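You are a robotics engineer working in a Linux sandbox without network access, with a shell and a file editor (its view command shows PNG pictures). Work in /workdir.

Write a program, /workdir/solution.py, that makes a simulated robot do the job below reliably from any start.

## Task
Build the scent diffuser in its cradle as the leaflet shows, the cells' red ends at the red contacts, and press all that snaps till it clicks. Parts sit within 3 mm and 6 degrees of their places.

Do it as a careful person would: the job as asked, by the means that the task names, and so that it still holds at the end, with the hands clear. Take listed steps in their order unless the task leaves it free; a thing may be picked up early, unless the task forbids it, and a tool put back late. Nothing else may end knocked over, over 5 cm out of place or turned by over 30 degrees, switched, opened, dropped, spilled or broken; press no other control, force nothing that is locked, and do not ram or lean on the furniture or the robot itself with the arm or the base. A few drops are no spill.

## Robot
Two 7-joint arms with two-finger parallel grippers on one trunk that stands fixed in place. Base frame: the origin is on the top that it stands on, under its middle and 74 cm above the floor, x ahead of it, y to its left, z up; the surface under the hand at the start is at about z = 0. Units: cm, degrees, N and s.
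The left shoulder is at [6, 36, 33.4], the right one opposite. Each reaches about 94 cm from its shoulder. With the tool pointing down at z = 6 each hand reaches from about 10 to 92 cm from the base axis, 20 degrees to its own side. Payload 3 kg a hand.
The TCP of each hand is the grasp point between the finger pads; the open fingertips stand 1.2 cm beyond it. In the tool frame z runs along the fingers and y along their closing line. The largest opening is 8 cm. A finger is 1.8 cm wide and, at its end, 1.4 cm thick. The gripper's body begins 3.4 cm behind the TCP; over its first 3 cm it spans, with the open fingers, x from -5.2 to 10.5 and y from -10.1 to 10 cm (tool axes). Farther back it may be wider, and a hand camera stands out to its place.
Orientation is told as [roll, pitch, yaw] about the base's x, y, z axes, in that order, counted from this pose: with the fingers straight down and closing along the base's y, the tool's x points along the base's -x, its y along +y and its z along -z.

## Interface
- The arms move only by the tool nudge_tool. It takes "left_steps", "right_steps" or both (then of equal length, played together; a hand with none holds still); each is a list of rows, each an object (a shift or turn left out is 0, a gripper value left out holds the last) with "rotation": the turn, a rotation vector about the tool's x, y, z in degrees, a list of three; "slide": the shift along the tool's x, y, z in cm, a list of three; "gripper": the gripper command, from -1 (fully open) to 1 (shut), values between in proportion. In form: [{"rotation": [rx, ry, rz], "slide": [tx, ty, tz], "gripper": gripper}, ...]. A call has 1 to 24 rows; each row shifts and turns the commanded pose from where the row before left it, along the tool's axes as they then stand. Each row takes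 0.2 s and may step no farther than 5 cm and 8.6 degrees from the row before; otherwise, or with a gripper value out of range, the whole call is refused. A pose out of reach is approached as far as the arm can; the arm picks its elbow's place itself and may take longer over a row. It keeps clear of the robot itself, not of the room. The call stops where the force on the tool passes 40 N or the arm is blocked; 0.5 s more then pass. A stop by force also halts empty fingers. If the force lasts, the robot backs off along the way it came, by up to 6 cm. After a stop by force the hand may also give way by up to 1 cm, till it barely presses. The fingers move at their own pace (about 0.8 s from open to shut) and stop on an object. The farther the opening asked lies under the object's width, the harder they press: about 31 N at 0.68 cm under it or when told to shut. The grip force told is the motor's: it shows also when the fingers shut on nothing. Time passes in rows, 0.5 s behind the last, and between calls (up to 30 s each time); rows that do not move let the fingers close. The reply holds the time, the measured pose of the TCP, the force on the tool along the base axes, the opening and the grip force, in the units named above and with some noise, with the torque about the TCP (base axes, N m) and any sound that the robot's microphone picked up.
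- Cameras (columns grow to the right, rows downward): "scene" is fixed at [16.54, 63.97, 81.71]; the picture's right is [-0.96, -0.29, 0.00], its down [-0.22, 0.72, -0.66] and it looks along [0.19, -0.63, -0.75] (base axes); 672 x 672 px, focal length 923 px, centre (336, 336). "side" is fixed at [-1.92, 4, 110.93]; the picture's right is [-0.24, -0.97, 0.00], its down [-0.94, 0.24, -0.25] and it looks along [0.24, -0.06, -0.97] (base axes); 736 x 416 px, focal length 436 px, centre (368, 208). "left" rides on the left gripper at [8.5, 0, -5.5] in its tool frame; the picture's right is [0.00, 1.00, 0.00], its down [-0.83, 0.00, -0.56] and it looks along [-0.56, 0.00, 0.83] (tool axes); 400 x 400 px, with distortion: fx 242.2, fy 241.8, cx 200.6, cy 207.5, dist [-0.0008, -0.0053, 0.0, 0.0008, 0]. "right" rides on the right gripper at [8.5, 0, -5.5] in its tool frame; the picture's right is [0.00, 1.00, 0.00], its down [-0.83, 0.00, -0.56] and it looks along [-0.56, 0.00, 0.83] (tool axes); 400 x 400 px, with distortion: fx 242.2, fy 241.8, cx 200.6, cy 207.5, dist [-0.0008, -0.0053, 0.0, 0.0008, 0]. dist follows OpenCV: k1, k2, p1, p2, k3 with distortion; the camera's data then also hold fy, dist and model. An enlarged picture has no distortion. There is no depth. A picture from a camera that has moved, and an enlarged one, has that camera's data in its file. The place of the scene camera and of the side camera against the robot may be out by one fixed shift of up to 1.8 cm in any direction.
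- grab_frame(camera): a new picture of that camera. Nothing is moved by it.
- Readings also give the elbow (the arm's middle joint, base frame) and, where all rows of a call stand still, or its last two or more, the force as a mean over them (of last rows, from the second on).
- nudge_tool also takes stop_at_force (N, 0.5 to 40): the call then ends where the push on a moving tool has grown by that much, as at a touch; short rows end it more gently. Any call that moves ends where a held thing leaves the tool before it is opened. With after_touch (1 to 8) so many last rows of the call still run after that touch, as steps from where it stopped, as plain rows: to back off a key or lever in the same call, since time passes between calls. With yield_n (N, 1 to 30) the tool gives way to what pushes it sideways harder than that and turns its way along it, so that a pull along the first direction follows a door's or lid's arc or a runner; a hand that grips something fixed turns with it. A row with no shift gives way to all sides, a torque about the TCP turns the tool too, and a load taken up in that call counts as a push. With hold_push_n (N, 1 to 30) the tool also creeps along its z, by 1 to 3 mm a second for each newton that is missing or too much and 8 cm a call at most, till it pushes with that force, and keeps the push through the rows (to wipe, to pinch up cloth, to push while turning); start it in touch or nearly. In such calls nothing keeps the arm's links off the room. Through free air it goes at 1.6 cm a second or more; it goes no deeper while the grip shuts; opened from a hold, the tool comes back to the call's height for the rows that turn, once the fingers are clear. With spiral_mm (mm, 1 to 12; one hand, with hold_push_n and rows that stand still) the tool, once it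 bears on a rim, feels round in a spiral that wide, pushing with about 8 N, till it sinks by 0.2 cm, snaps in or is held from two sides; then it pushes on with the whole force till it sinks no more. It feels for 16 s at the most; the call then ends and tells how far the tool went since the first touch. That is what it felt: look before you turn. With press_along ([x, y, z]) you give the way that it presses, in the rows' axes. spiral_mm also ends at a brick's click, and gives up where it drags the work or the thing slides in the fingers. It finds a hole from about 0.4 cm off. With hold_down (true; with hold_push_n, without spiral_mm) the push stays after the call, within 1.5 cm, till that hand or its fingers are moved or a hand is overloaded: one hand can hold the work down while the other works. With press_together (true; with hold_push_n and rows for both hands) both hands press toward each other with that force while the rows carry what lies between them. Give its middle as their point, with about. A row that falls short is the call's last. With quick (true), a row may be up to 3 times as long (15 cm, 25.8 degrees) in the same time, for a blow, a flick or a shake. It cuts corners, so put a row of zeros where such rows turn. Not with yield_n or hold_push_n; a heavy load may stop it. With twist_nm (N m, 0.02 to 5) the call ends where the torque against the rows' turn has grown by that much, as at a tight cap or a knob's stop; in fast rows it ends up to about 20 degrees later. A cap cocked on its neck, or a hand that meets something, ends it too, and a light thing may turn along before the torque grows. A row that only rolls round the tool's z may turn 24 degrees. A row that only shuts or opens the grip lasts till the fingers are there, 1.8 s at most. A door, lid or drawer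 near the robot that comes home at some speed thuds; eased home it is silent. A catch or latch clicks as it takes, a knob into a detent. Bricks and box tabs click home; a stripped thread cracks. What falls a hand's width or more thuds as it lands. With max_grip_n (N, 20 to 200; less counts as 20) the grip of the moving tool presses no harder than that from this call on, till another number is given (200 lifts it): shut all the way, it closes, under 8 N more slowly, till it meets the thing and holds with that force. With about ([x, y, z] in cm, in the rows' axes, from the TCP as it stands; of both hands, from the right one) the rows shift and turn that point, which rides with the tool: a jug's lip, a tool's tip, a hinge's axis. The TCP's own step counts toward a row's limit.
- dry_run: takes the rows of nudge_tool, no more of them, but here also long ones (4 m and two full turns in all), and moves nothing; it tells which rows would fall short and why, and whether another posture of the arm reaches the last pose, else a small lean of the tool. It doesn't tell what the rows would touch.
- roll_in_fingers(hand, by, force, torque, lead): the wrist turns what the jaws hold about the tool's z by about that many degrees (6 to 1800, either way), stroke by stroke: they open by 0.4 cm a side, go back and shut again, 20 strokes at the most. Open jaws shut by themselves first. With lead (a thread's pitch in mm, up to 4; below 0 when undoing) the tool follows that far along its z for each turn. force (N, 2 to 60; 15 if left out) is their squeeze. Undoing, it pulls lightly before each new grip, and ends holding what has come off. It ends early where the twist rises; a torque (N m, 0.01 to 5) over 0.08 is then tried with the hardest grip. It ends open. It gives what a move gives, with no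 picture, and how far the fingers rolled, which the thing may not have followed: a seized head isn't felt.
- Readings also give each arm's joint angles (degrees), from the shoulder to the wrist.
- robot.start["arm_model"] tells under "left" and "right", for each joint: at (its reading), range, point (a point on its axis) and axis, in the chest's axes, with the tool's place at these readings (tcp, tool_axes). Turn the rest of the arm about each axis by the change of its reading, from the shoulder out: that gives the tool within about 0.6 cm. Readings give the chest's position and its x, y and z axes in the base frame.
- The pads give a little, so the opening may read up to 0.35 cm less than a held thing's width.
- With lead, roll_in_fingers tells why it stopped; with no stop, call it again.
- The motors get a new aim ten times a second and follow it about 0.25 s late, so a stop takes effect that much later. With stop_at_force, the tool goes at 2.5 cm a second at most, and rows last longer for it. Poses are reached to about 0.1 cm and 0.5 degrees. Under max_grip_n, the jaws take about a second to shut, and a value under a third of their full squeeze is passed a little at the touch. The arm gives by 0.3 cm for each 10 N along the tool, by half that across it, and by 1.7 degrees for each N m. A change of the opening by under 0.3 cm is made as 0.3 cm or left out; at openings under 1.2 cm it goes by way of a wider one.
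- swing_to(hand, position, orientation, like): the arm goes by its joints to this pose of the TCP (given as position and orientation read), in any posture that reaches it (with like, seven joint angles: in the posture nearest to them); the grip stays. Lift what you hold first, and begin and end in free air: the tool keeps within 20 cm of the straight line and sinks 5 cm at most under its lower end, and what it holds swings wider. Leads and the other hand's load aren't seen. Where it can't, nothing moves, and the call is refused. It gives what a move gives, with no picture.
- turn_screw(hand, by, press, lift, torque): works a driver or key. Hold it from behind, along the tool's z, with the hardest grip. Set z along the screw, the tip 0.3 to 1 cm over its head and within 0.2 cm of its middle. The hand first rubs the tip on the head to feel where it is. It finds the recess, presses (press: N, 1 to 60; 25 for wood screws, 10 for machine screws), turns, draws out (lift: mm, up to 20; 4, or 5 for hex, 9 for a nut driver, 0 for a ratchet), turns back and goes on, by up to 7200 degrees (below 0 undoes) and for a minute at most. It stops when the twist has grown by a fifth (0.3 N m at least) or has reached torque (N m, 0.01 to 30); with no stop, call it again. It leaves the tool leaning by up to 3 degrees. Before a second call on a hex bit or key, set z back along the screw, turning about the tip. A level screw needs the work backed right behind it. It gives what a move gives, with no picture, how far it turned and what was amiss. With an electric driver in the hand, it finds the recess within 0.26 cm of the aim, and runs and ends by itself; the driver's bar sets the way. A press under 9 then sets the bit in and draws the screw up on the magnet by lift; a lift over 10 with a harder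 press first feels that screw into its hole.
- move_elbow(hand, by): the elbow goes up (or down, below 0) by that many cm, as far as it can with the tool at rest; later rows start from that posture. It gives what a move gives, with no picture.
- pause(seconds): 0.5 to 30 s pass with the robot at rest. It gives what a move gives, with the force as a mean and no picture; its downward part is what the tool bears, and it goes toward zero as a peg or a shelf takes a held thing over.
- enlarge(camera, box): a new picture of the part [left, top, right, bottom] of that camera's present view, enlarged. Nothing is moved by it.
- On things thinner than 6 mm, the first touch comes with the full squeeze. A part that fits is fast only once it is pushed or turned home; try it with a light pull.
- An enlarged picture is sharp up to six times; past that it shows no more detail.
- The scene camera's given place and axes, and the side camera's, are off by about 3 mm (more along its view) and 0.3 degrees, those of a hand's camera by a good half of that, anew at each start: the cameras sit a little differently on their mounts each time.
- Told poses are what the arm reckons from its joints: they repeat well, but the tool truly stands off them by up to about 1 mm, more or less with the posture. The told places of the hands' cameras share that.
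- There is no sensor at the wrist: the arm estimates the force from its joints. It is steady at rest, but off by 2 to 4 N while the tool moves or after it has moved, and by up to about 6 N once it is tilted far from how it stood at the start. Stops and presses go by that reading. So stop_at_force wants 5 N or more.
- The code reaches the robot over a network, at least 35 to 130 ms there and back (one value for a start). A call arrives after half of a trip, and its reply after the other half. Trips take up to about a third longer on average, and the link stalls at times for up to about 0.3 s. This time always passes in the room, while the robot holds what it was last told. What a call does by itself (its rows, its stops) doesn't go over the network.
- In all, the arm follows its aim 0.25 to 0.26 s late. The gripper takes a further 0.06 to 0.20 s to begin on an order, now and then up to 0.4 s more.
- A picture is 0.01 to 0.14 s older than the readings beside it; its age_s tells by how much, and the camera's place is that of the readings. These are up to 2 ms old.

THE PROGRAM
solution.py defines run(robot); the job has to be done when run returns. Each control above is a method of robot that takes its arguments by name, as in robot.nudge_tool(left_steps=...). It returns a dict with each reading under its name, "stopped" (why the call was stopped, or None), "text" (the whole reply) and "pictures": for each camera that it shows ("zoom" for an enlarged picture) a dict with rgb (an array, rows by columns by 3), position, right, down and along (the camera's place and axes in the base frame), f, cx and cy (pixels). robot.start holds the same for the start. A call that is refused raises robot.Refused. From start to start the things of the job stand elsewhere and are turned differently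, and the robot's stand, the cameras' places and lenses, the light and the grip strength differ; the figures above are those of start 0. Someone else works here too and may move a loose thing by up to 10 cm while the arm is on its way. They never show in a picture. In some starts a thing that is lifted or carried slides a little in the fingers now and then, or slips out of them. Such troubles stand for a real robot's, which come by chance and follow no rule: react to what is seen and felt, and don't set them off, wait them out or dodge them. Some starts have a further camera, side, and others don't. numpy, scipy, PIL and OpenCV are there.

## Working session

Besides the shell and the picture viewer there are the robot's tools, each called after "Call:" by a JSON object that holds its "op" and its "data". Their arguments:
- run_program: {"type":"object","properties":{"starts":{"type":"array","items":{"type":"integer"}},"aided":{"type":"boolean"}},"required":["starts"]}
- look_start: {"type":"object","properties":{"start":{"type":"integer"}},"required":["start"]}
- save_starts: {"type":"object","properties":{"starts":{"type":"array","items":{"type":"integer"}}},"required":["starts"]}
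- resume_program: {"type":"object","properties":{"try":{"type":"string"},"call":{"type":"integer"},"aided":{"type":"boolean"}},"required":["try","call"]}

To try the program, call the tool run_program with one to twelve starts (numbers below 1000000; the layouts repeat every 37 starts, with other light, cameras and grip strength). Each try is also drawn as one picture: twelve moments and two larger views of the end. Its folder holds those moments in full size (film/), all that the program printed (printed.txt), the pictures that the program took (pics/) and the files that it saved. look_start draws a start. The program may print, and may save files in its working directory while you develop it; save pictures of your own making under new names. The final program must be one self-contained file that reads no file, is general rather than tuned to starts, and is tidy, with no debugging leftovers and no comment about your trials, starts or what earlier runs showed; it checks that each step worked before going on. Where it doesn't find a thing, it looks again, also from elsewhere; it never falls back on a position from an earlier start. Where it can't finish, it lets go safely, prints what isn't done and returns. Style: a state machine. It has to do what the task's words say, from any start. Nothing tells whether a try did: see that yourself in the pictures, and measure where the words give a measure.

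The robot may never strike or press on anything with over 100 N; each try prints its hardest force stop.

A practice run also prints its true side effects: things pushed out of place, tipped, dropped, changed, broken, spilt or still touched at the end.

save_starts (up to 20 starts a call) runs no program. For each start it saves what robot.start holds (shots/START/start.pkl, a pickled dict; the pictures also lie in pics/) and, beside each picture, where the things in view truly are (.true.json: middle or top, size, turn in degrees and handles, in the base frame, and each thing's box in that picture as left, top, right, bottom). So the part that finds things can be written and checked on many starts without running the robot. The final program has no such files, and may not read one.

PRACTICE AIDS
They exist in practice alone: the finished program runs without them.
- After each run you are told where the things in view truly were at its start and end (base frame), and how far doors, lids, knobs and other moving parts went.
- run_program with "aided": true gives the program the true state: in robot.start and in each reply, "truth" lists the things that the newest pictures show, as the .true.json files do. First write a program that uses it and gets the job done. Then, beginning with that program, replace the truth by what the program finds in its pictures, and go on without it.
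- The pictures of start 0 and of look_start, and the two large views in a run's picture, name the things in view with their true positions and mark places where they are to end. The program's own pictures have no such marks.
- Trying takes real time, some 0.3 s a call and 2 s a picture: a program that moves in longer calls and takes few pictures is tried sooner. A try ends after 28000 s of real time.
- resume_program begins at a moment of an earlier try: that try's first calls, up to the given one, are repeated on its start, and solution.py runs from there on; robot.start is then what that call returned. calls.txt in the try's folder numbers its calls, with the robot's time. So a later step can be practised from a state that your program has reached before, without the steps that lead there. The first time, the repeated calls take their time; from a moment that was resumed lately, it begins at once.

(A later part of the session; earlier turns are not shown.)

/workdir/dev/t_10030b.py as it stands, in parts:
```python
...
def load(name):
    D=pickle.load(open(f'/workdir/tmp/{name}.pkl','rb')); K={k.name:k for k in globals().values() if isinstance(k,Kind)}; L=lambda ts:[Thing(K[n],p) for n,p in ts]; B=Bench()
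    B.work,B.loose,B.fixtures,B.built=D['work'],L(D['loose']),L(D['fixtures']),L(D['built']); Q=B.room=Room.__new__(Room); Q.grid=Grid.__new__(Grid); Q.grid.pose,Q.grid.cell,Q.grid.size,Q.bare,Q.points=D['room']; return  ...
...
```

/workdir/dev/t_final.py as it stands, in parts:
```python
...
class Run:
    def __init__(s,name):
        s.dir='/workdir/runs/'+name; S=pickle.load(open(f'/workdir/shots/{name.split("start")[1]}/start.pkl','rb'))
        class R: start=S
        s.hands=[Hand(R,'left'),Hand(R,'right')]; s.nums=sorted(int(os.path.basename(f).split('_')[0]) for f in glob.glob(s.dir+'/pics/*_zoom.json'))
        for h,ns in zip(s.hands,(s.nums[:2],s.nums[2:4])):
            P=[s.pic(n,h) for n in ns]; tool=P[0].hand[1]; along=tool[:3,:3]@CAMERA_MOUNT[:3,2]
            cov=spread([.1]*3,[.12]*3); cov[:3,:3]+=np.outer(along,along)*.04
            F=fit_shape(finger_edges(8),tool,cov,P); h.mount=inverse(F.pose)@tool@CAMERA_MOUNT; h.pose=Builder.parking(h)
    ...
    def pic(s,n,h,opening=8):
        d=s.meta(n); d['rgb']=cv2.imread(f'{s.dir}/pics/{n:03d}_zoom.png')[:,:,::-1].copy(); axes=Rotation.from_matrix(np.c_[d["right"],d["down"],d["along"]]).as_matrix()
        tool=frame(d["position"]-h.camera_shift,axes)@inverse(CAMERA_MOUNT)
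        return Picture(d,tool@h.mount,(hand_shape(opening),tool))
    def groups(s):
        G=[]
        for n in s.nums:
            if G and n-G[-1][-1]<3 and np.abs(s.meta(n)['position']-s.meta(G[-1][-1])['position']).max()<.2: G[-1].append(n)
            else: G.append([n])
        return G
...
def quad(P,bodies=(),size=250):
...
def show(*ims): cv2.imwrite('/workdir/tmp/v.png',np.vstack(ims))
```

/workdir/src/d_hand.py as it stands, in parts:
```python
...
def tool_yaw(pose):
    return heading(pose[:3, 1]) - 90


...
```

Call:
{"op": "run_program", "data": {"starts": [11000,11003,11006,11009,11012,11015,11018,11021,11024,11027,11030,11033]}}

```text
start 11000: the program ran to its end; ended at 1137 s after 1221 calls; force stops 0; side effects: none; picture: runs/103_start11000/film.png
truly, at the start (base frame, cm): diffuser chassis middle [25.3, 27.8, 1.6], turned -162.0 degrees; small fan middle [17.8, -4.3, 0.5], turned -31.0 degrees; circuit board middle [46.7, 25.8, 1.4], turned -91.0 degrees; filter pad middle [38.6, 5.4, 0.5], turned 161.0 degrees; scented tube bundle middle [41.0, -29.0, 3.4], turned 106.0 degrees; fan retainer middle [35.2, 10.5, 0.5], turned 45.0 degrees; fan retainer middle [37.3, 20.8, 0.5], turned -125.0 degrees; battery cell middle [40.4, -6.1, 0.7], turned -35.0 degrees; battery cell middle [45.9, -0.6, 0.7], turned -32.0 degrees; diffuser cover middle [12.8, -21.2, 1.7], turned -25.0 degrees; battery hatch middle [51.9, 18.5, 0.8], turned -56.0 degrees; speed knob middle [37.2, 14.8, 0.8], turned 128.0 degrees; green key cap middle [39.6, -1.2, 0.6], turned 166.0 degrees; red key cap middle [23.6, -4.7, 0.6], turned -47.0 degrees; turret cup middle [29.5, -31.7, 1.7], turned 165.0 degrees; clear sleeve middle [47.5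, -18.2, 2.8], turned -2.0 degrees
truly, at the end (base frame, cm): diffuser chassis middle [29.6, -5.9, 2.2], turned -90.0 degrees; circuit board middle [29.5, -6.0, 4.0], turned -90.0 degrees; filter pad middle [29.6, -11.4, 4.9], turned -103.0 degrees; scented tube bundle middle [29.6, -11.5, 8.9], turned 126.0 degrees; battery cell middle [28.4, -0.3, 2.9], turned -90.0 degrees; battery cell middle [30.6, -0.3, 3.0], turned -90.0 degrees; diffuser cover middle [29.6, -5.9, 3.2], turned -90.0 degrees; battery hatch middle [29.6, -0.3, 4.8], turned -90.0 degrees; speed knob middle [30.3, -6.0, 5.3], turned 113.0 degrees; clear sleeve middle [29.5, -11.4, 9.7], turned -89.0 degrees; vent cap middle [29.5, -11.4, 13.5], turned -18.0 degrees; wedge cap middle [33.3, 63.2, 1.0], turned -70.0 degrees
The diffuser is built.

start 11003: the program ran to its end; ended at 1161 s after 1256 calls; force stops 0; side effects: none; picture: runs/103_start11003/film.png
truly, at the start (base frame, cm): diffuser chassis middle [18.6, 20.3, 1.6], turned -75.0 degrees; small fan middle [43.6, -20.4, 0.5], turned 101.0 degrees; circuit board middle [50.4, -1.0, 1.4], turned 29.0 degrees; filter pad middle [58.0, -38.4, 0.5], turned -151.0 degrees; scented tube bundle middle [40.0, -38.6, 3.4], turned 90.0 degrees; fan retainer middle [44.8, 1.2, 0.5], turned 61.0 degrees; fan retainer middle [35.9, 29.3, 0.5], turned -88.0 degrees; battery cell middle [39.8, 1.7, 0.7], turned -74.0 degrees; battery cell middle [49.1, 15.8, 0.7], turned -177.0 degrees; diffuser cover middle [32.5, -28.5, 1.7], turned -95.0 degrees; battery hatch middle [36.8, 15.7, 0.8], turned 6.0 degrees; speed knob middle [30.3, 17.5, 0.8], turned 104.0 degrees; green key cap middle [38.9, -32.6, 0.6],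 turned -141.0 degrees; red key cap middle [22.7, -0.6, 0.6], turned -171.0 degrees; turret cup middle [19.7, -30.7, 1.7], turned -172.0 degrees; clear sleeve middle [51.5, -29.3, 2.8], turned 166.0 degrees
truly, at the end (base frame, cm): diffuser chassis middle [29.6, -5.9, 2.2], turned -90.0 degrees; small fan middle [29.6, -11.5, 2.6], turned 90.0 degrees; circuit board middle [29.6, -5.9, 4.0], turned -90.0 degrees; filter pad middle [29.6, -11.5, 4.9], turned -87.0 degrees; scented tube bundle middle [29.7, -11.5, 8.9], turned 125.0 degrees; fan retainer middle [31.2, -13.0, 3.6], turned 61.0 degrees; battery cell middle [30.7, -0.3, 2.9], turned -90.0 degrees; battery cell middle [28.4, -0.3, 3.0], turned -90.0 degrees; diffuser cover middle [29.6, -5.9, 3.2], turned -90.0 degrees; battery hatch middle [29.5, -0.3, 4.8], turned -90.0 degrees; speed knob middle [30.4, -5.9, 5.3], turned -91.0 degrees; green key cap middle [28.3, -4.8, 5.1], turned 23.0 degrees; red key cap middle [28.3, -7.0, 5.1], turned 83.0 degrees; turret cup middle [29.6, -11.4, 6.1], turned -90.0 degrees; clear sleeve middle [29.6, -11.4, 9.7], turned -108.0 degrees; vent cap middle [29.6, -11.4, 13.5], turned -18.0 degrees
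The diffuser is built.

start 11006: the program ran to its end; ended at 1190 s after 1284 calls; force stops 0; side effects: none; picture: runs/103_start11006/film.png
truly, at the start (base frame, cm): diffuser chassis middle [14.8, 20.0, 1.6], turned 175.0 degrees; small fan middle [32.6, 12.8, 0.5], turned 3.0 degrees; circuit board middle [41.2, 9.0, 1.4], turned 179.0 degrees; filter pad middle [44.4, -30.7, 0.5], turned 175.0 degrees; scented tube bundle middle [50.8, -38.8, 3.4], turned 91.0 degrees; fan retainer middle [56.4, 27.5, 0.5], turned 49.0 degrees; fan retainer middle [38.6, 2.2, 0.5], turned -28.0 degrees; battery cell middle [44.8, 16.6, 0.7], turned -6.0 degrees; battery cell middle [54.8, 12.7, 0.7], turned -86.0 degrees; diffuser cover middle [21.4, -26.8, 1.7], turned -50.0 degrees; battery hatch middle [46.3, 26.0, 0.8], turned 125.0 degrees; speed knob middle [38.2, -6.4, 0.8], turned -84.0 degrees; green key cap middle [25.7, 10.4, 0.6], turned -169.0 degrees; red key cap middle [42.0, -6.1, 0.6], turned 55.0 degrees; turret cup middle [36.3, -29.2, 1.7], turned -46.0 degrees; clear sleeve middle [40.9, -16.2, 2.8], turned -27.0 degrees
truly, at the end (base frame, cm): diffuser chassis middle [29.6, -5.9, 2.2], turned -90.0 degrees; small fan middle [29.6, -11.5, 2.6], turned 0.0 degrees; circuit board middle [29.6, -6.0, 4.0], turned -90.0 degrees; filter pad middle [29.5, -11.5, 4.9], turned 3.0 degrees; scented tube bundle middle [29.6, -11.4, 8.9], turned -162.0 degrees; fan retainer middle [31.2, -13.0, 3.6], turned -56.0 degrees; battery cell middle [28.4, -0.3, 2.9], turned -90.0 degrees; diffuser cover middle [29.6, -5.9, 3.2], turned -90.0 degrees; battery hatch middle [29.6, -0.3, 4.8], turned 90.0 degrees; speed knob middle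 [30.4, -6.0, 5.3], turned 140.0 degrees; green key cap middle [28.3, -4.9, 5.1], turned -170.0 degrees; red key cap middle [28.3, -7.1, 5.1], turned 86.0 degrees; turret cup middle [29.5, -11.4, 6.1], turned -18.0 degrees; clear sleeve middle [29.5, -11.4, 9.7], turned -44.0 degrees; vent cap middle [29.5, -11.5, 13.5], turned -162.0 degrees
The diffuser is built.

start 11009: the program ran to its end; ended at 1582 s after 1567 calls; force stops 0; side effects: none; picture: runs/103_start11009/film.png
truly, at the start (base frame, cm): diffuser chassis middle [25.8, -19.2, 1.6], turned 172.0 degrees; small fan middle [19.4, -35.8, 0.5], turned 75.0 degrees; circuit board middle [29.9, -5.6, 1.4], turned 74.0 degrees; filter pad middle [28.8, -72.5, 0.5], turned 53.0 degrees; scented tube bundle middle [39.8, -68.6, 3.4], turned 111.0 degrees; fan retainer middle [44.6, -11.7, 0.5], turned -161.0 degrees; fan retainer middle [17.1, -11.1, 0.5], turned -17.0 degrees; battery cell middle [43.8, -21.4, 0.9], turned 20.0 degrees; battery cell middle [49.0, -22.1, 1.0], turned -100.0 degrees; diffuser cover middle [18.2, -60.7, 1.7], turned 93.0 degrees; battery hatch middle [52.9, -7.6, 0.8], turned 43.0 degrees; speed knob middle [48.4, -14.0, 0.8], turned 55.0 degrees; green key cap middle [46.5, -8.4, 0.6], turned -39.0 degrees; red key cap middle [39.4, -26.2, 0.6], turned -76.0 degrees; turret cup middle [37.9, -57.6, 1.7], turned 128.0 degrees; clear sleeve middle [50.2, -76.2, 2.8], turned -169.0 degrees
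truly, at the end (base frame, cm): diffuser chassis middle [29.5, -36.0, 2.2], turned -90.0 degrees; small fan middle [29.6, -41.5, 2.6], turned 90.0 degrees; circuit board middle [29.6, -36.0, 4.0], turned -90.0 degrees; filter pad middle [29.6, -41.6, 4.9], turned -23.0 degrees; scented tube bundle middle [29.6, -41.6, 8.9], turned 126.0 degrees; fan retainer middle [31.1, -43.1, 3.6], turned 80.0 degrees; battery cell middle [30.7, -30.4, 2.9], turned -90.0 degrees; battery cell middle [28.4, -30.4, 3.0], turned -91.0 degrees; diffuser cover middle [29.5, -36.1, 3.2], turned -90.0 degrees; battery hatch middle [29.6, -30.5, 4.8], turned 90.0 degrees; speed knob middle [30.4, -36.0, 5.3], turned -156.0 degrees; green key cap middle [28.3, -34.9, 5.1], turned 170.0 degrees; red key cap middle [28.3, -37.1, 5.1], turned -107.0 degrees; turret cup middle [29.5, -41.6, 6.1], turned 54.0 degrees; clear sleeve middle [29.5, -41.6, 9.7], turned 111.0 degrees; vent cap middle [29.5, -41.6, 13.5], turned -19.0 degrees
The diffuser is built.

start 11012: the program ran to its end; ended at 2283 s after 2240 calls; force stops 0; side effects: none; picture: runs/103_start11012/film.png
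truly, at the start (base frame, cm): diffuser chassis middle [23.7, 28.0, 1.6], turned 86.0 degrees; small fan middle [38.7, 12.3, 0.5], turned 143.0 degrees; circuit board middle [41.1, 24.7, 1.4], turned -120.0 degrees; filter pad middle [50.0, -16.3, 0.5], turned 148.0 degrees; scented tube bundle middle [36.8, -25.8, 3.4], turned 100.0 degrees; fan retainer middle [37.6, 7.1, 0.5], turned -92.0 degrees; battery cell middle [33.8, 27.5, 0.7], turned -42.0 degrees; battery cell middle [49.0, 19.2, 1.0], turned -170.0 degrees; diffuser cover middle [18.9, -15.0, 1.7], turned -24.0 degrees; battery hatch middle [52.2, 34.3, 0.8], turned 27.0 degrees; speed knob middle [54.5, 10.6, 0.8], turned -165.0 degrees; green key cap middle [20.4, 4.0, 0.6], turned 33.0 degrees; red key cap middle [55.5, 6.6, 0.6], turned -78.0 degrees; turret cup middle [34.3, -16.7, 1.7], turned 110.0 degrees; clear sleeve middle [29.2, -43.9, 2.8], turned 169.0 degrees; vent cap middle [44.2, 0.0, 1.0], turned -176.0 degrees
truly, at the end (base frame, cm): diffuser chassis middle [29.5, 4.0, 2.2], turned -90.0 degrees; small fan middle [29.6, -1.4, 2.6], turned -180.0 degrees; circuit board middle [29.5, 4.1, 4.0], turned -91.0 degrees; filter pad middle [29.6, -1.4, 4.9], turned -107.0 degrees; scented tube bundle middle [29.5, -1.5, 8.9], turned 54.0 degrees; fan retainer middle [31.1, -3.1, 3.6], turned -62.0 degrees; battery cell middle [30.6, 9.6, 2.9], turned -90.0 degrees; battery cell middle [28.4, 9.6, 2.9], turned -90.0 degrees; diffuser cover middle [29.5, 4.0, 3.2], turned -90.0 degrees; battery hatch middle [29.5, 9.6, 4.8], turned 90.0 degrees; speed knob middle [30.3, 4.1, 5.3], turned -79.0 degrees; green key cap middle [28.2, 5.2, 5.1], turned -43.0 degrees; red key cap middle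 [28.2, 3.0, 5.1], turned 147.0 degrees; turret cup middle [29.5, -1.5, 6.1], turned -162.0 degrees; clear sleeve middle [29.5, -1.5, 9.7], turned -91.0 degrees; vent cap middle [29.5, -1.5, 13.5], turned -162.0 degrees
chassis, align: the hand was stopped over the work
chassis, check: the part doesn't sit right
fan retainer, carry: the part is gone from the fingers
speed knob, approach: the speed knob is not where it was
vent cap, try_on: the part has slid in the fingers
clear sleeve, set_down: the part is gone from the fingers
vent cap, carry: the part is gone from the fingers
The diffuser is built.

start 11015: the program ran to its end; ended at 1969 s after 1908 calls; force stops 0; side effects: none; picture: runs/103_start11015/film.png
truly, at the start (base frame, cm): diffuser chassis middle [17.7, -18.0, 1.6], turned -33.0 degrees; small fan middle [49.8, -48.3, 0.5], turned -134.0 degrees; circuit board middle [46.0, -7.4, 1.4], turned -144.0 degrees; filter pad middle [31.4, -54.1, 0.5], turned 22.0 degrees; scented tube bundle middle [50.2, -63.6, 3.4], turned 84.0 degrees; fan retainer middle [36.4, -16.7, 0.5], turned -152.0 degrees; fan retainer middle [42.8, -35.3, 0.5], turned -72.0 degrees; battery cell middle [33.9, -10.7, 0.7], turned 111.0 degrees; battery cell middle [55.8, -7.6, 0.7], turned 88.0 degrees; diffuser cover middle [16.8, -57.5, 1.7], turned -57.0 degrees; battery hatch middle [25.9, -4.8, 0.8], turned 126.0 degrees; speed knob middle [20.1, -28.8, 0.8], turned -53.0 degrees; green key cap middle [47.1, -68.5, 0.6], turned 132.0 degrees; red key cap middle [51.5, -54.5, 0.6], turned -130.0 degrees; turret cup middle [42.6, -75.9, 1.7], turned -20.0 degrees; clear sleeve middle [40.4, -29.6, 2.8], turned -83.0 degrees
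truly, at the end (base frame, cm): diffuser chassis middle [29.6, -36.0, 2.2], turned -90.0 degrees; small fan middle [29.6, -41.6, 2.6], turned 90.0 degrees; circuit board middle [29.6, -36.1, 4.0], turned -90.0 degrees; filter pad middle [44.5, -19.8, 1.1], turned 106.0 degrees; scented tube bundle middle [50.2, -63.6, 3.4], turned 84.0 degrees; fan retainer middle [31.2, -43.1, 3.6], turned 117.0 degrees; fan retainer middle [28.0, -39.9, 3.6], turned -42.0 degrees; battery cell middle [30.7, -30.4, 2.9], turned -90.0 degrees; battery cell middle [28.5, -30.4, 2.9], turned -90.0 degrees; diffuser cover middle [29.6, -36.0, 3.2], turned -90.0 degrees; battery hatch middle [29.6, -30.4, 4.8], turned 90.0 degrees; speed knob middle [30.4, -36.1, 5.3], turned 7.0 degrees; green key cap middle [28.3, -35.0, 5.1], turned -3.0 degrees; red key cap middle [28.3, -37.2, 5.1], turned 50.0 degrees; turret cup middle [42.6, -75.9, 1.7], turned -20.0 degrees; clear sleeve middle [40.4, -29.6, 2.8], turned -83.0 degrees
green key cap, approach: no way to the place
filter pad, set_down: the part is gone from the fingers
filter pad, approach: the filter pad is not where it was
filter pad, approach: the filter pad is not where it was
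filter pad, approach: the filter pad is not where it was
filter pad, approach: the filter pad is not where it was
filter pad, approach: the filter pad is not where it was
filter pad, approach: the filter pad is not where it was
filter pad, approach: the filter pad is not where it was
filter pad, approach: the filter pad is not where it was
filter pad, approach: the filter pad is not where it was
filter pad, approach: the filter pad is not where it was
filter pad, approach: the filter pad is not where it was
filter pad, plan: this step has taken too many tries
Not done: filter pad, turret cup, tube bundle, clear sleeve, vent cap

start 11018: the program ran to its end; ended at 1561 s after 1600 calls; force stops 0; side effects: none; picture: runs/103_start11018/film.png
truly, at the start (base frame, cm): diffuser chassis middle [30.6, 37.8, 1.6], turned -99.0 degrees; small fan middle [43.4, 2.1, 0.5], turned -9.0 degrees; circuit board middle [15.1, 24.6, 1.4], turned -72.0 degrees; filter pad middle [15.9, 14.8, 0.5], turned 4.0 degrees; scented tube bundle middle [40.6, -20.9, 3.4], turned 114.0 degrees; fan retainer middle [21.0, 12.8, 0.5], turned 168.0 degrees; fan retainer middle [23.7, 43.4, 0.5], turned 17.0 degrees; battery cell middle [38.6, 9.0, 0.7], turned 122.0 degrees; battery cell middle [41.8, 17.4, 0.7], turned 86.0 degrees; diffuser cover middle [22.4, -13.0, 1.7], turned 3.0 degrees; battery hatch middle [40.3, 57.7, 0.8], turned -66.0 degrees; speed knob middle [44.7, 34.0, 0.8], turned -161.0 degrees; green key cap middle [45.4, 11.0, 0.6], turned 46.0 degrees; red key cap middle [38.6, 23.0, 0.6], turned 130.0 degrees; turret cup middle [17.4, -3.0, 1.7], turned -68.0 degrees; clear sleeve middle [55.4, -19.4, 2.8], turned -137.0 degrees
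truly, at the end (base frame, cm): diffuser chassis middle [29.5, 14.1, 2.2], turned -90.0 degrees; small fan middle [29.5, 8.6, 2.6], turned 0.0 degrees; circuit board middle [29.6, 14.1, 4.0], turned -90.0 degrees; filter pad middle [29.5, 8.5, 4.9], turned 160.0 degrees; scented tube bundle middle [29.6, 8.7, 8.9], turned -90.0 degrees; fan retainer middle [31.1, 7.0, 3.6], turned 124.0 degrees; fan retainer middle [27.9, 10.2, 3.6], turned -43.0 degrees; battery cell middle [30.6, 19.7, 2.9], turned -90.0 degrees; battery cell middle [28.4, 19.7, 2.9], turned -89.0 degrees; diffuser cover middle [29.5, 14.1, 3.2], turned -90.0 degrees; battery hatch middle [29.5, 19.7, 4.8], turned 90.0 degrees; speed knob middle [30.4, 14.1, 5.3], turned -86.0 degrees; green key cap middle [28.3, 15.2, 5.1], turned 48.0 degrees; red key cap middle [28.3, 13.0, 5.1], turned 26.0 degrees; clear sleeve middle [29.5, 8.6, 9.7], turned -69.0 degrees; vent cap middle [29.5, 8.6, 13.5], turned 54.0 degrees
chassis, approach: the chassis is not where it was
The diffuser is built.

start 11021: the program ran to its end; ended at 1506 s after 1513 calls; force stops 0; side effects: none; picture: runs/103_start11021/film.png
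truly, at the start (base frame, cm): diffuser chassis middle [28.4, 30.7, 1.6], turned -165.0 degrees; small fan middle [63.6, 36.1, 0.5], turned -93.0 degrees; circuit board middle [40.4, 46.6, 1.4], turned -41.0 degrees; filter pad middle [13.6, 8.1, 0.5], turned 104.0 degrees; scented tube bundle middle [41.4, -19.2, 3.4], turned 67.0 degrees; fan retainer middle [24.7, 40.0, 0.5], turned -17.0 degrees; fan retainer middle [57.0, 39.4, 0.5], turned -18.0 degrees; battery cell middle [40.4, 30.1, 0.7], turned -102.0 degrees; battery cell middle [50.0, 33.8, 0.7], turned -1.0 degrees; diffuser cover middle [14.9, -16.9, 1.7], turned 180.0 degrees; battery hatch middle [50.9, 38.8, 0.8], turned -93.0 degrees; speed knob middle [39.6, 14.0, 0.8], turned -133.0 degrees; green key cap middle [25.4, 1.5, 0.6], turned -73.0 degrees; red key cap middle [50.6, -10.2, 0.6], turned 54.0 degrees; turret cup middle [47.1, 20.3, 1.7], turned -39.0 degrees; clear sleeve middle [53.2, -25.0, 2.8], turned 149.0 degrees
truly, at the end (base frame, cm): diffuser chassis middle [29.5, 14.1, 2.2], turned -90.0 degrees; small fan middle [29.6, 8.6, 2.6], turned -90.0 degrees; circuit board middle [29.6, 14.1, 4.0], turned -90.0 degrees; scented tube bundle middle [29.5, 8.6, 8.9], turned 55.0 degrees; fan retainer middle [31.1, 7.0, 3.6], turned -168.0 degrees; battery cell middle [30.6, 19.7, 2.9], turned -90.0 degrees; battery cell middle [28.4, 19.7, 2.9], turned -90.0 degrees; diffuser cover middle [29.5, 14.1, 3.2], turned -90.0 degrees; battery hatch middle [29.5, 19.7, 4.8], turned -89.0 degrees; speed knob middle [30.4, 14.1, 5.3], turned -116.0 degrees; green key cap middle [28.3, 15.2, 5.1], turned -27.0 degrees; red key cap middle [28.3, 13.0, 5.1], turned 145.0 degrees; turret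 cup middle [29.6, 8.6, 6.1], turned -90.0 degrees; clear sleeve middle [29.6, 8.6, 9.7], turned -117.0 degrees; vent cap middle [29.6, 8.6, 13.5], turned -17.0 degrees; wedge cap middle [33.3, 70.0, 1.0], turned -30.0 degrees
The diffuser is built.

start 11024: the program ran to its end; ended at 1226 s after 1315 calls; force stops 0; side effects: none; picture: runs/103_start11024/film.png
truly, at the start (base frame, cm): diffuser chassis middle [24.4, 31.3, 1.6], turned -72.0 degrees; small fan middle [44.2, 29.2, 0.5], turned 19.0 degrees; circuit board middle [51.4, 25.8, 1.4], turned 85.0 degrees; filter pad middle [22.5, 8.9, 0.5], turned 157.0 degrees; scented tube bundle middle [44.3, -30.1, 3.4], turned 84.0 degrees; fan retainer middle [45.8, -6.8, 0.5], turned -171.0 degrees; fan retainer middle [36.4, 31.8, 0.5], turned 43.0 degrees; battery cell middle [33.7, 25.7, 0.7], turned 38.0 degrees; battery cell middle [45.7, 9.8, 0.7], turned -84.0 degrees; diffuser cover middle [21.1, -20.2, 1.7], turned 112.0 degrees; battery hatch middle [53.5, 39.8, 0.8], turned -16.0 degrees; speed knob middle [43.7, 1.7, 0.8], turned 4.0 degrees; green key cap middle [37.8, -4.9, 0.6], turned 97.0 degrees; red key cap middle [39.5, 1.6, 0.6], turned 26.0 degrees; turret cup middle [35.6, -11.6, 1.7], turned 156.0 degrees; clear sleeve middle [21.5, -3.2, 2.8], turned -22.0 degrees
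truly, at the end (base frame, cm): diffuser chassis middle [29.5, 3.9, 2.2], turned -90.0 degrees; small fan middle [29.5, -1.5, 2.6], turned 180.0 degrees; circuit board middle [29.5, 4.0, 4.0], turned -90.0 degrees; filter pad middle [29.5, -1.6, 4.9], turned -164.0 degrees; scented tube bundle middle [29.6, -1.6, 8.9], turned 125.0 degrees; fan retainer middle [27.9, 0.0, 3.6], turned 87.0 degrees; battery cell middle [28.4, 9.5, 2.9], turned -90.0 degrees; battery cell middle [30.6, 9.5, 2.9], turned -90.0 degrees; diffuser cover middle [29.5, 3.9, 3.2], turned -90.0 degrees; battery hatch middle [29.5, 9.5, 4.8], turned -90.0 degrees; speed knob middle [30.3, 4.0, 5.3], turned -131.0 degrees; green key cap middle [28.2, 5.1, 5.1], turned 67.0 degrees; red key cap middle [28.2, 2.9, 5.1], turned 86.0 degrees; turret cup middle [29.5, -1.6, 6.1], turned 54.0 degrees; clear sleeve middle [29.5, -1.6, 9.7], turned 109.0 degrees; vent cap middle [29.5, -1.6, 13.5], turned -18.0 degrees
filter pad, approach: the filter pad is not where it was
clear sleeve, approach: no way to the place
clear sleeve, approach: no way to the place
clear sleeve, approach: no way to the place
clear sleeve, approach: no way to the place
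The diffuser is built.

start 11027: the program ran to its end; ended at 1540 s after 1522 calls; force stops 0; side effects: none; picture: runs/103_start11027/film.png
truly, at the start (base frame, cm): diffuser chassis middle [18.2, -15.2, 1.6], turned 14.0 degrees; small fan middle [38.2, -41.3, 0.5], turned 14.0 degrees; circuit board middle [50.1, -23.3, 1.4], turned -69.0 degrees; filter pad middle [44.8, -69.8, 0.5], turned -24.0 degrees; scented tube bundle middle [29.8, -83.7, 3.4], turned 64.0 degrees; fan retainer middle [44.2, -46.9, 0.5], turned -12.0 degrees; fan retainer middle [32.3, -34.2, 0.5], turned 114.0 degrees; battery cell middle [33.6, -24.9, 0.7], turned -125.0 degrees; battery cell middle [45.6, -37.2, 0.7], turned -169.0 degrees; diffuser cover middle [12.0, -64.2, 1.7], turned -6.0 degrees; battery hatch middle [59.9, -14.6, 0.8], turned 32.0 degrees; speed knob middle [38.8, -52.4, 0.8], turned -37.0 degrees; green key cap middle [44.5, -13.4, 0.6], turned -141.0 degrees; red key cap middle [18.3, -47.8, 0.6], turned -83.0 degrees; turret cup middle [48.8, -52.7, 1.7], turned -91.0 degrees; clear sleeve middle [34.8, -68.1, 2.8], turned 90.0 degrees
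truly, at the end (base frame, cm): diffuser chassis middle [29.5, -46.0, 2.2], turned -90.0 degrees; small fan middle [29.5, -51.5, 2.6], turned 0.0 degrees; circuit board middle [29.6, -46.1, 4.0], turned -90.0 degrees; filter pad middle [29.5, -51.6, 4.9], turned -85.0 degrees; scented tube bundle middle [29.4, -51.6, 8.9], turned 54.0 degrees; fan retainer middle [31.1, -53.1, 3.6], turned 153.0 degrees; fan retainer middle [27.9, -49.9, 3.6], turned 24.0 degrees; battery cell middle [30.6, -40.4, 2.9], turned -90.0 degrees; battery cell middle [28.4, -40.4, 2.9], turned -90.0 degrees; diffuser cover middle [29.5, -46.0, 3.2], turned -90.0 degrees; battery hatch middle [29.6, -40.4, 4.8], turned -90.0 degrees; speed knob middle [30.4, -46.1, 5.3], turned -37.0 degrees; green key cap middle [28.3, -45.0, 5.1], turned 99.0 degrees; red key cap middle [28.3, -47.2, 5.1], turned -101.0 degrees; turret cup middle [29.5, -51.5, 6.1], turned 53.0 degrees; clear sleeve middle [29.5, -51.5, 9.7], turned 180.0 degrees
The diffuser is built.

start 11030: the program ran to its end; ended at 1488 s after 1492 calls; force stops 0; side effects: none; picture: runs/103_start11030/film.png
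truly, at the start (base frame, cm): diffuser chassis middle [15.9, 14.4, 1.6], turned -31.0 degrees; small fan middle [49.5, -10.2, 0.5], turned -20.0 degrees; circuit board middle [42.5, 19.3, 1.4], turned 74.0 degrees; filter pad middle [49.5, -22.9, 0.5], turned 169.0 degrees; scented tube bundle middle [41.8, -28.8, 3.4], turned 116.0 degrees; fan retainer middle [21.1, -15.3, 0.5], turned 93.0 degrees; fan retainer middle [37.5, -4.3, 0.5], turned 23.0 degrees; battery cell middle [45.1, 4.2, 0.7], turned -123.0 degrees; battery cell middle [56.8, 13.7, 0.7], turned -82.0 degrees; diffuser cover middle [12.4, -13.7, 1.7], turned -81.0 degrees; battery hatch middle [57.1, 25.9, 0.8], turned -176.0 degrees; speed knob middle [31.4, 24.9, 0.8], turned -155.0 degrees; green key cap middle [35.6, 8.2, 0.6], turned -7.0 degrees; red key cap middle [45.4, -41.0, 0.6], turned 167.0 degrees; turret cup middle [32.6, -27.6, 1.7], turned 82.0 degrees; clear sleeve middle [39.8, -12.8, 2.8], turned -92.0 degrees
truly, at the end (base frame, cm): diffuser chassis middle [29.5, -6.0, 2.2], turned -90.0 degrees; small fan middle [29.5, -11.5, 2.6], turned -90.0 degrees; filter pad middle [29.5, -11.6, 4.9], turned -42.0 degrees; scented tube bundle middle [29.6, -11.6, 8.9], turned 126.0 degrees; battery cell middle [30.6, -0.4, 2.9], turned -90.0 degrees; battery cell middle [28.4, -0.4, 2.9], turned -89.0 degrees; diffuser cover middle [29.5, -6.0, 3.2], turned -90.0 degrees; battery hatch middle [29.5, -0.4, 4.8], turned 90.0 degrees; red key cap middle [28.2, -7.1, 5.1], turned 150.0 degrees; turret cup middle [29.5, -11.5, 6.1], turned 54.0 degrees; clear sleeve middle [29.5, -11.5, 9.7], turned -96.0 degrees; vent cap middle [29.5, -11.5, 13.5], turned -90.0 degrees
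cell, carry: the part is gone from the fingers
The diffuser is built.

start 11033: the program ran to its end; ended at 1301 s after 1365 calls; force stops 0; side effects: none; picture: runs/103_start11033/film.png
truly, at the start (base frame, cm): diffuser chassis middle [14.6, 16.6, 1.6], turned 57.0 degrees; small fan middle [17.8, -1.7, 0.5], turned 157.0 degrees; circuit board middle [31.2, 27.9, 1.4], turned -94.0 degrees; filter pad middle [36.9, 0.1, 0.5], turned -164.0 degrees; scented tube bundle middle [30.2, -34.4, 3.4], turned 81.0 degrees; fan retainer middle [46.7, 24.6, 0.5], turned -121.0 degrees; fan retainer middle [47.7, 29.1, 0.5], turned -144.0 degrees; battery cell middle [41.1, 7.2, 0.7], turned 42.0 degrees; battery cell middle [43.7, -0.1, 0.7], turned -81.0 degrees; diffuser cover middle [28.6, -49.0, 1.7], turned -26.0 degrees; battery hatch middle [36.0, 18.5, 0.8], turned -55.0 degrees; speed knob middle [41.4, 36.4, 0.8], turned 9.0 degrees; green key cap middle [29.6, 17.1, 0.6], turned 61.0 degrees; red key cap middle [24.0, 3.6, 0.6], turned -53.0 degrees; turret cup middle [46.3, -40.1, 1.7], turned -114.0 degrees; clear sleeve middle [37.2, -16.8, 2.8], turned -20.0 degrees
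truly, at the end (base frame, cm): diffuser chassis middle [29.5, -6.0, 2.2], turned -90.0 degrees; small fan middle [29.4, -11.5, 2.6], turned -90.0 degrees; circuit board middle [29.4, -6.1, 4.0], turned -90.0 degrees; filter pad middle [29.4, -11.6, 4.9], turned -36.0 degrees; scented tube bundle middle [29.3, -11.6, 8.9], turned 53.0 degrees; fan retainer middle [31.1, -13.1, 3.6], turned 150.0 degrees; fan retainer middle [27.9, -9.9, 3.6], turned 127.0 degrees; battery cell middle [28.4, -0.4, 2.9], turned -92.0 degrees; battery cell middle [30.6, -0.4, 2.9], turned -90.0 degrees; diffuser cover middle [29.5, -6.0, 3.2], turned -90.0 degrees; battery hatch middle [29.5, -0.4, 4.8], turned -90.0 degrees; speed knob middle [30.2, -6.1, 5.3], turned 128.0 degrees; turret cup middle [29.4, -11.5, 6.1], turned -90.0 degrees; clear sleeve middle [29.4, -11.5, 9.7], turned 96.0 degrees; vent cap middle [29.4, -11.5, 13.5], turned -162.0 degrees
The diffuser is built.
```

```bash
cd /workdir; cmp solution.py tmp/solution_final_103.py && cmp solution.py runs/103_start11033/solution.py && echo same; ls runs/103_start11027/film; python - <<'E'
import cv2,json,glob,numpy as np
W={11000:-6,11003:-6,11006:-6,11009:-36,11012:4,11015:-36,11018:14,11021:14,11024:4,11027:-46,11030:-6,11033:-6}
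ims=[]
for s,y in W.items():
    d=f'runs/103_start{s}'; c=json.load(open(d+'/pics/000_scene.json'))
    fs=sorted(f for f in glob.glob(d+'/film/*') if f.split('/')[-1][0].isdigit()); im=cv2.imread(fs[11] if len(fs)>11 else fs[-1])
    p=np.array([29.5,y,6.])-c['position']; k=400/(2*c['cy']); z=p@c['along']
    u=(320+k*c['f']*(p@c['right'])/z,200+k*c['f']*(p@c['down'])/z); r=int(13*k*c['f']/z)
    t=cv2.resize(cv2.getRectSubPix(im,(2*r,2*r),u),(330,330),interpolation=cv2.INTER_CUBIC)
    cv2.putText(t,str(s),(5,20),0,.7,(0,255,255),2); ims.append(t)
cv2.imwrite('tmp/v.png',np.vstack([np.hstack(ims[i:i+4]) for i in (0,4,8)]))
E
```

```text
same
00_0s.png
01_74s.png
02_112s.png
03_178s.png
04_245s.png
05_379s.png
06_518s.png
07_753s.png
08_879s.png
09_1082s.png
10_1265s.png
11_1540s.png
```

View /workdir/tmp/v.png

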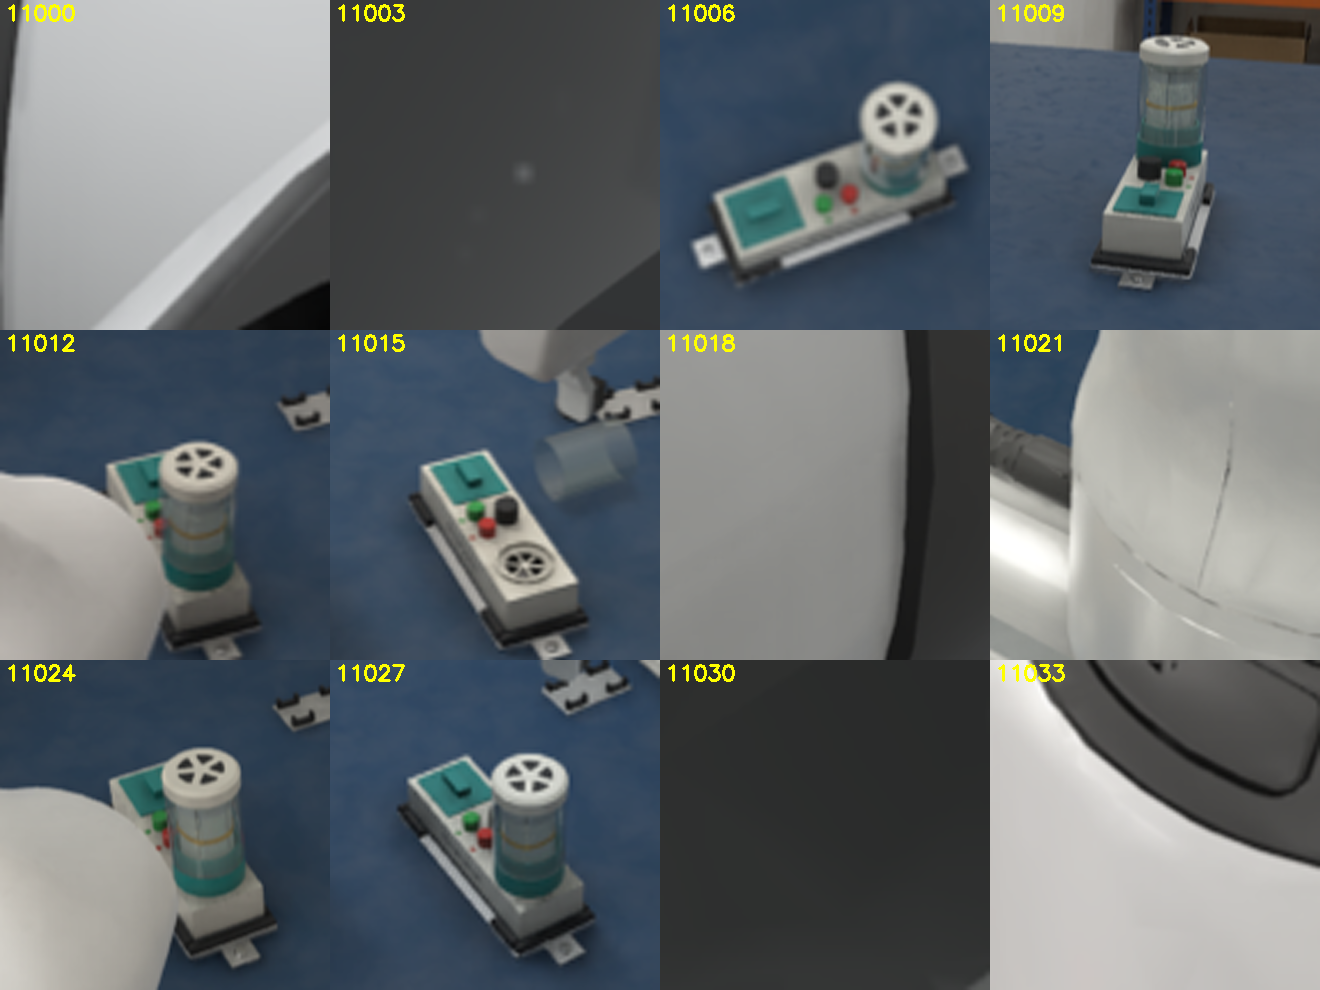

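View /workdir/runs/103_start11015/film.png

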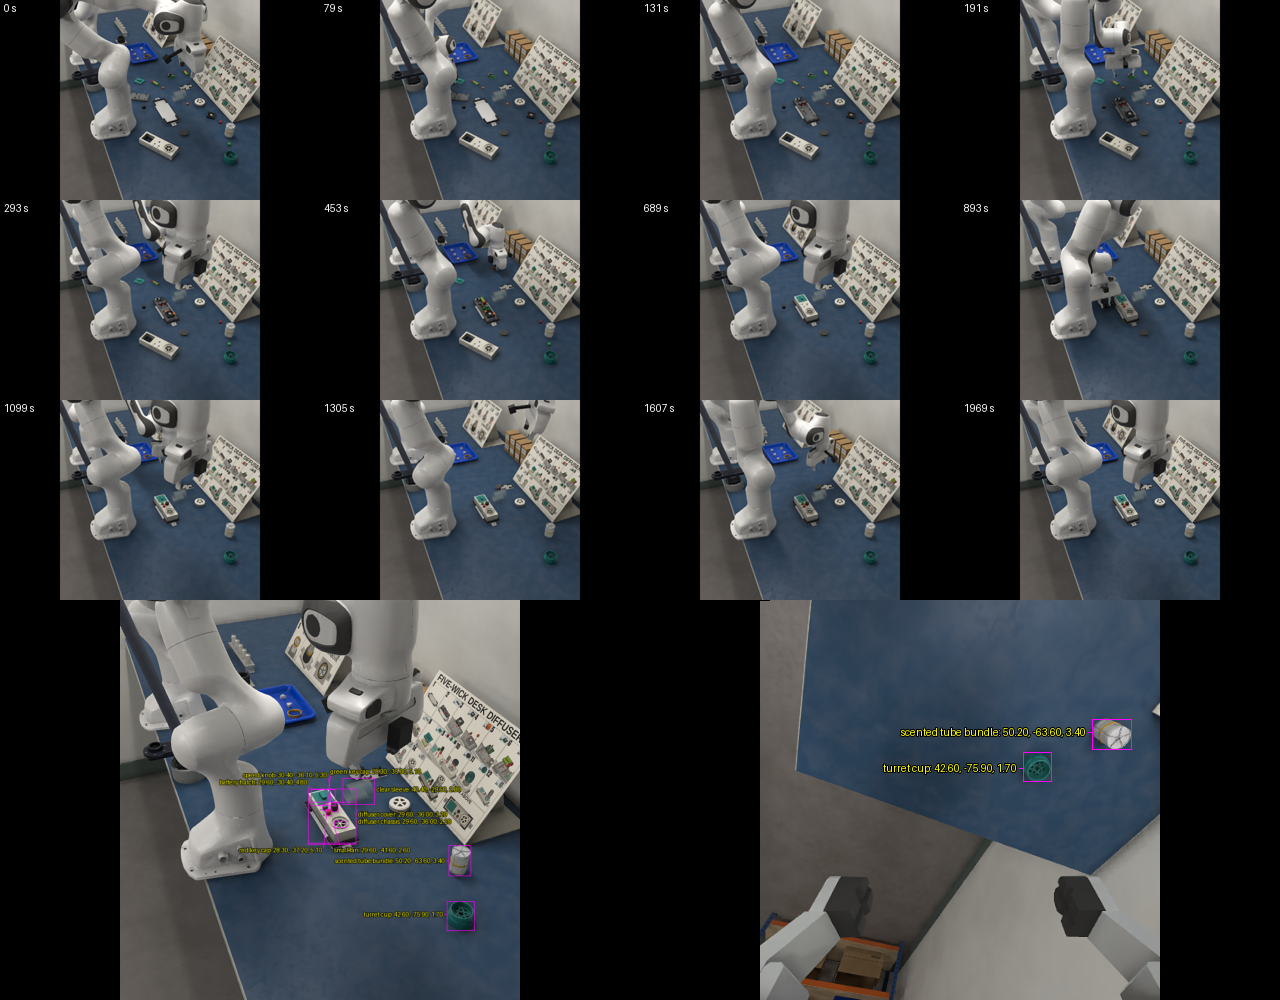

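Call:
{"op": "save_starts", "data": {"starts": [11015]}}

```text
shots/11015: start.pkl, pics/000_scene.true.json, pics/000_right.true.json, pics/000_left.true.json, pics/000_side.true.json
```

```bash
cd /workdir/dev; cat > t_11015.py <<'E'
from t_final import *
R=Run('103_start11015'); G=R.groups(); ims=[]; at=np.array([44.5,-19.8,1.1]); n=0
for g in G:
    t=R.pic(g[0],R.hands[1]).hand[1]
    if g[0]>900 and np.linalg.norm(t[:2,3]-at[:2])<6 and t[2,3]<25 and n<12:
        n+=1; print(g[0],len(g),t[:3,3].round(1),round(tool_yaw(t)),t[:3,2].round(2))
        if len(g)==4 and t[2,3]<10 and len(ims)<4: ims.append(quad([R.pic(k,R.hands[1]) for k in g],(),160))
ims+=[0*ims[0]]*(4-len(ims)); rows=[np.hstack(ims)]; tiles=[]
for s,y in {11000:-6,11030:-6,11033:-6,11018:14}.items():
    d=f'/workdir/runs/103_start{s}/pics'; ns=sorted(int(os.path.basename(f).split('_')[0]) for f in glob.glob(d+'/*_zoom.json')); col=[]
    for P in ([28.2,y-1.1,5.3],[28.2,y+1.1,5.3],[30.3,y,5.5]):
        for k in ns[::-1]:
            c=json.load(open(f'{d}/{k:03d}_zoom.json')); p=np.array(P)-c['position']; z=p@c['along']; u=c['f']*np.array([p@c['right'],p@c['down']])/z
            if z>3 and np.abs(u).max()<.7*c['cx'] and (c['position'][1]>y-7): break
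        im=cv2.resize(cv2.imread(f'{d}/{k:03d}_zoom.png'),(320,240)); cv2.putText(im,f'{s} #{k}/{ns[-1]}',(5,20),0,.6,(0,255,255),2); col.append(im)
    tiles.append(np.vstack(col))
show(rows[0],np.hstack(tiles))
E
python t_11015.py
```

```text
1075 4 [ 44.6 -19.9   5. ] -45 [ 0.11 -0.1  -0.99]
1087 4 [ 44.7 -19.9  15.9] -180 [ 0. -0. -1.]
1094 4 [ 44.6 -19.9  16. ] -60 [ 0.  0. -1.]
1101 4 [ 44.6 -19.9  16. ] -120 [ 0.01 -0.   -1.  ]
1161 1 [ 45.4 -19.2   5. ] -225 [ 0.1  -0.1  -0.99]
1170 4 [ 44.5 -20.   15.9] -180 [ 0.  0. -1.]
1177 4 [ 44.6 -19.9  15.9] -60 [ 0.   -0.01 -1.  ]
1184 4 [ 44.7 -20.   16. ] -120 [ 0.01  0.   -1.  ]
1244 1 [ 45.4 -19.3   5.1] -60 [-0.07  0.12 -0.99]
1253 4 [ 44.5 -19.8  15.9] -180 [ 0.  0. -1.]
1260 4 [ 44.5 -19.8  15.9] -60 [ 0.   -0.01 -1.  ]
1267 4 [ 44.6 -19.7  15.9] -120 [-0.  0. -1.]
```

View /workdir/tmp/v.png

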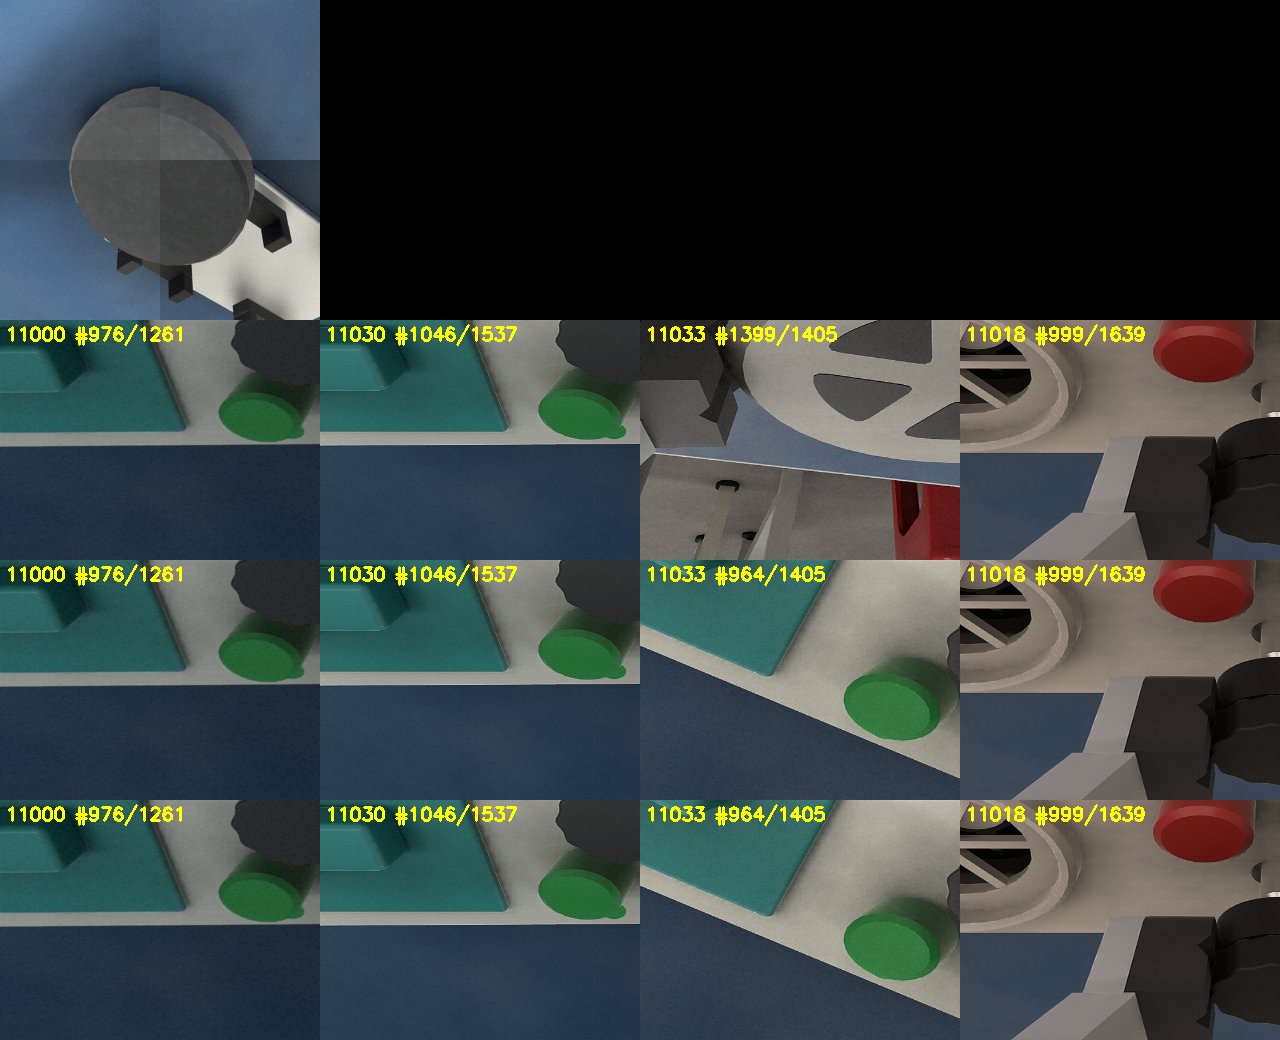

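```bash
cd /workdir; python - <<'E'
import cv2,json,glob,os,numpy as np
rows=[]
for s,name,P in [(11000,'red',(28.2,-7.1,5.6)),(11033,'red',(28.2,-7.1,5.6)),(11021,'filter',(29.5,8.6,5.2)),(11030,'fan',(29.5,-11.5,3.5)),(11018,'cup',(29.5,8.6,7))]:
    d=f'runs/103_start{s}/pics'; ns=sorted(int(os.path.basename(f).split('_')[0]) for f in glob.glob(d+'/*_zoom.json')); G=[]
    for k in ns:
        c=json.load(open(f'{d}/{k:03d}_zoom.json')); c['k']=k
        if G and np.abs(np.subtract(c['position'],G[-1][-1]['position'])).max()<.2: G[-1].append(c)
        else: G.append([c])
    ims=[]
    for g in G:
        w=np.array(P)-g[0]['position']; r=np.linalg.norm(w)
        if r>22: continue
        w/=r; a=np.cross(g[0]['down'],w); a/=np.linalg.norm(a); b=np.cross(w,a); f=85*r/3.5; out=np.zeros((170,170,3),np.uint8)
        for c in g:
            H=np.array([[c['f'],0,c['cx']],[0,c['f'],c['cy']],[0,0,1]])@np.array([c['right'],c['down'],c['along']])@np.c_[a/f,b/f,w-85*(a+b)/f]
            if w@c['along']>.5: t=cv2.warpPerspective(cv2.imread(f"{d}/{c['k']:03d}_zoom.png"),H,(170,170),flags=cv2.WARP_INVERSE_MAP|cv2.INTER_LINEAR); out=np.maximum(out,t)
        if (out[60:110,60:110].max(2)>0).mean()>.6: cv2.putText(out,f"{s} {name} {g[0]['k']}",(2,12),0,.42,(0,255,255),1); ims.append(out)
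    pick=ims[6:14] if name=='fan' else ims[-8:] if name=='cup' else ims[-16:-8] if name=='filter' else ims[-12:-4]
    rows.append(np.hstack((pick+[0*ims[0]]*8)[:8]))
cv2.imwrite('tmp/v.png',np.vstack(rows))
E
cmp solution.py runs/103_start11033/solution.py && echo "file = the one tried"; grep -nE "open\(|pickle|truth|imwrite|import (os|sys|time)|sleep|print\(" solution.py; awk 'length>120' solution.py | wc -l; cat runs/103_start*/printed.txt | sed 's/^[^:]*: //' | sort | uniq -c
```

```text
file = the one tried
2474:            print("Pressed hard, but not heard to click: " + ", ".join(self.silent))
2476:        print(f"Not done: {left}" if left else "The diffuser is built.")
2486:            print(f"{builder.step.kind.name}, {state.__name__}: {mishap}")
0
     11 The diffuser is built.
      1 filter pad, turret cup, tube bundle, clear sleeve, vent cap
      5 no way to the place
      1 the chassis is not where it was
     12 the filter pad is not where it was
      1 the hand was stopped over the work
      1 the part doesn't sit right
      1 the part has slid in the fingers
      5 the part is gone from the fingers
      1 the speed knob is not where it was
      1 this step has taken too many tries
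```

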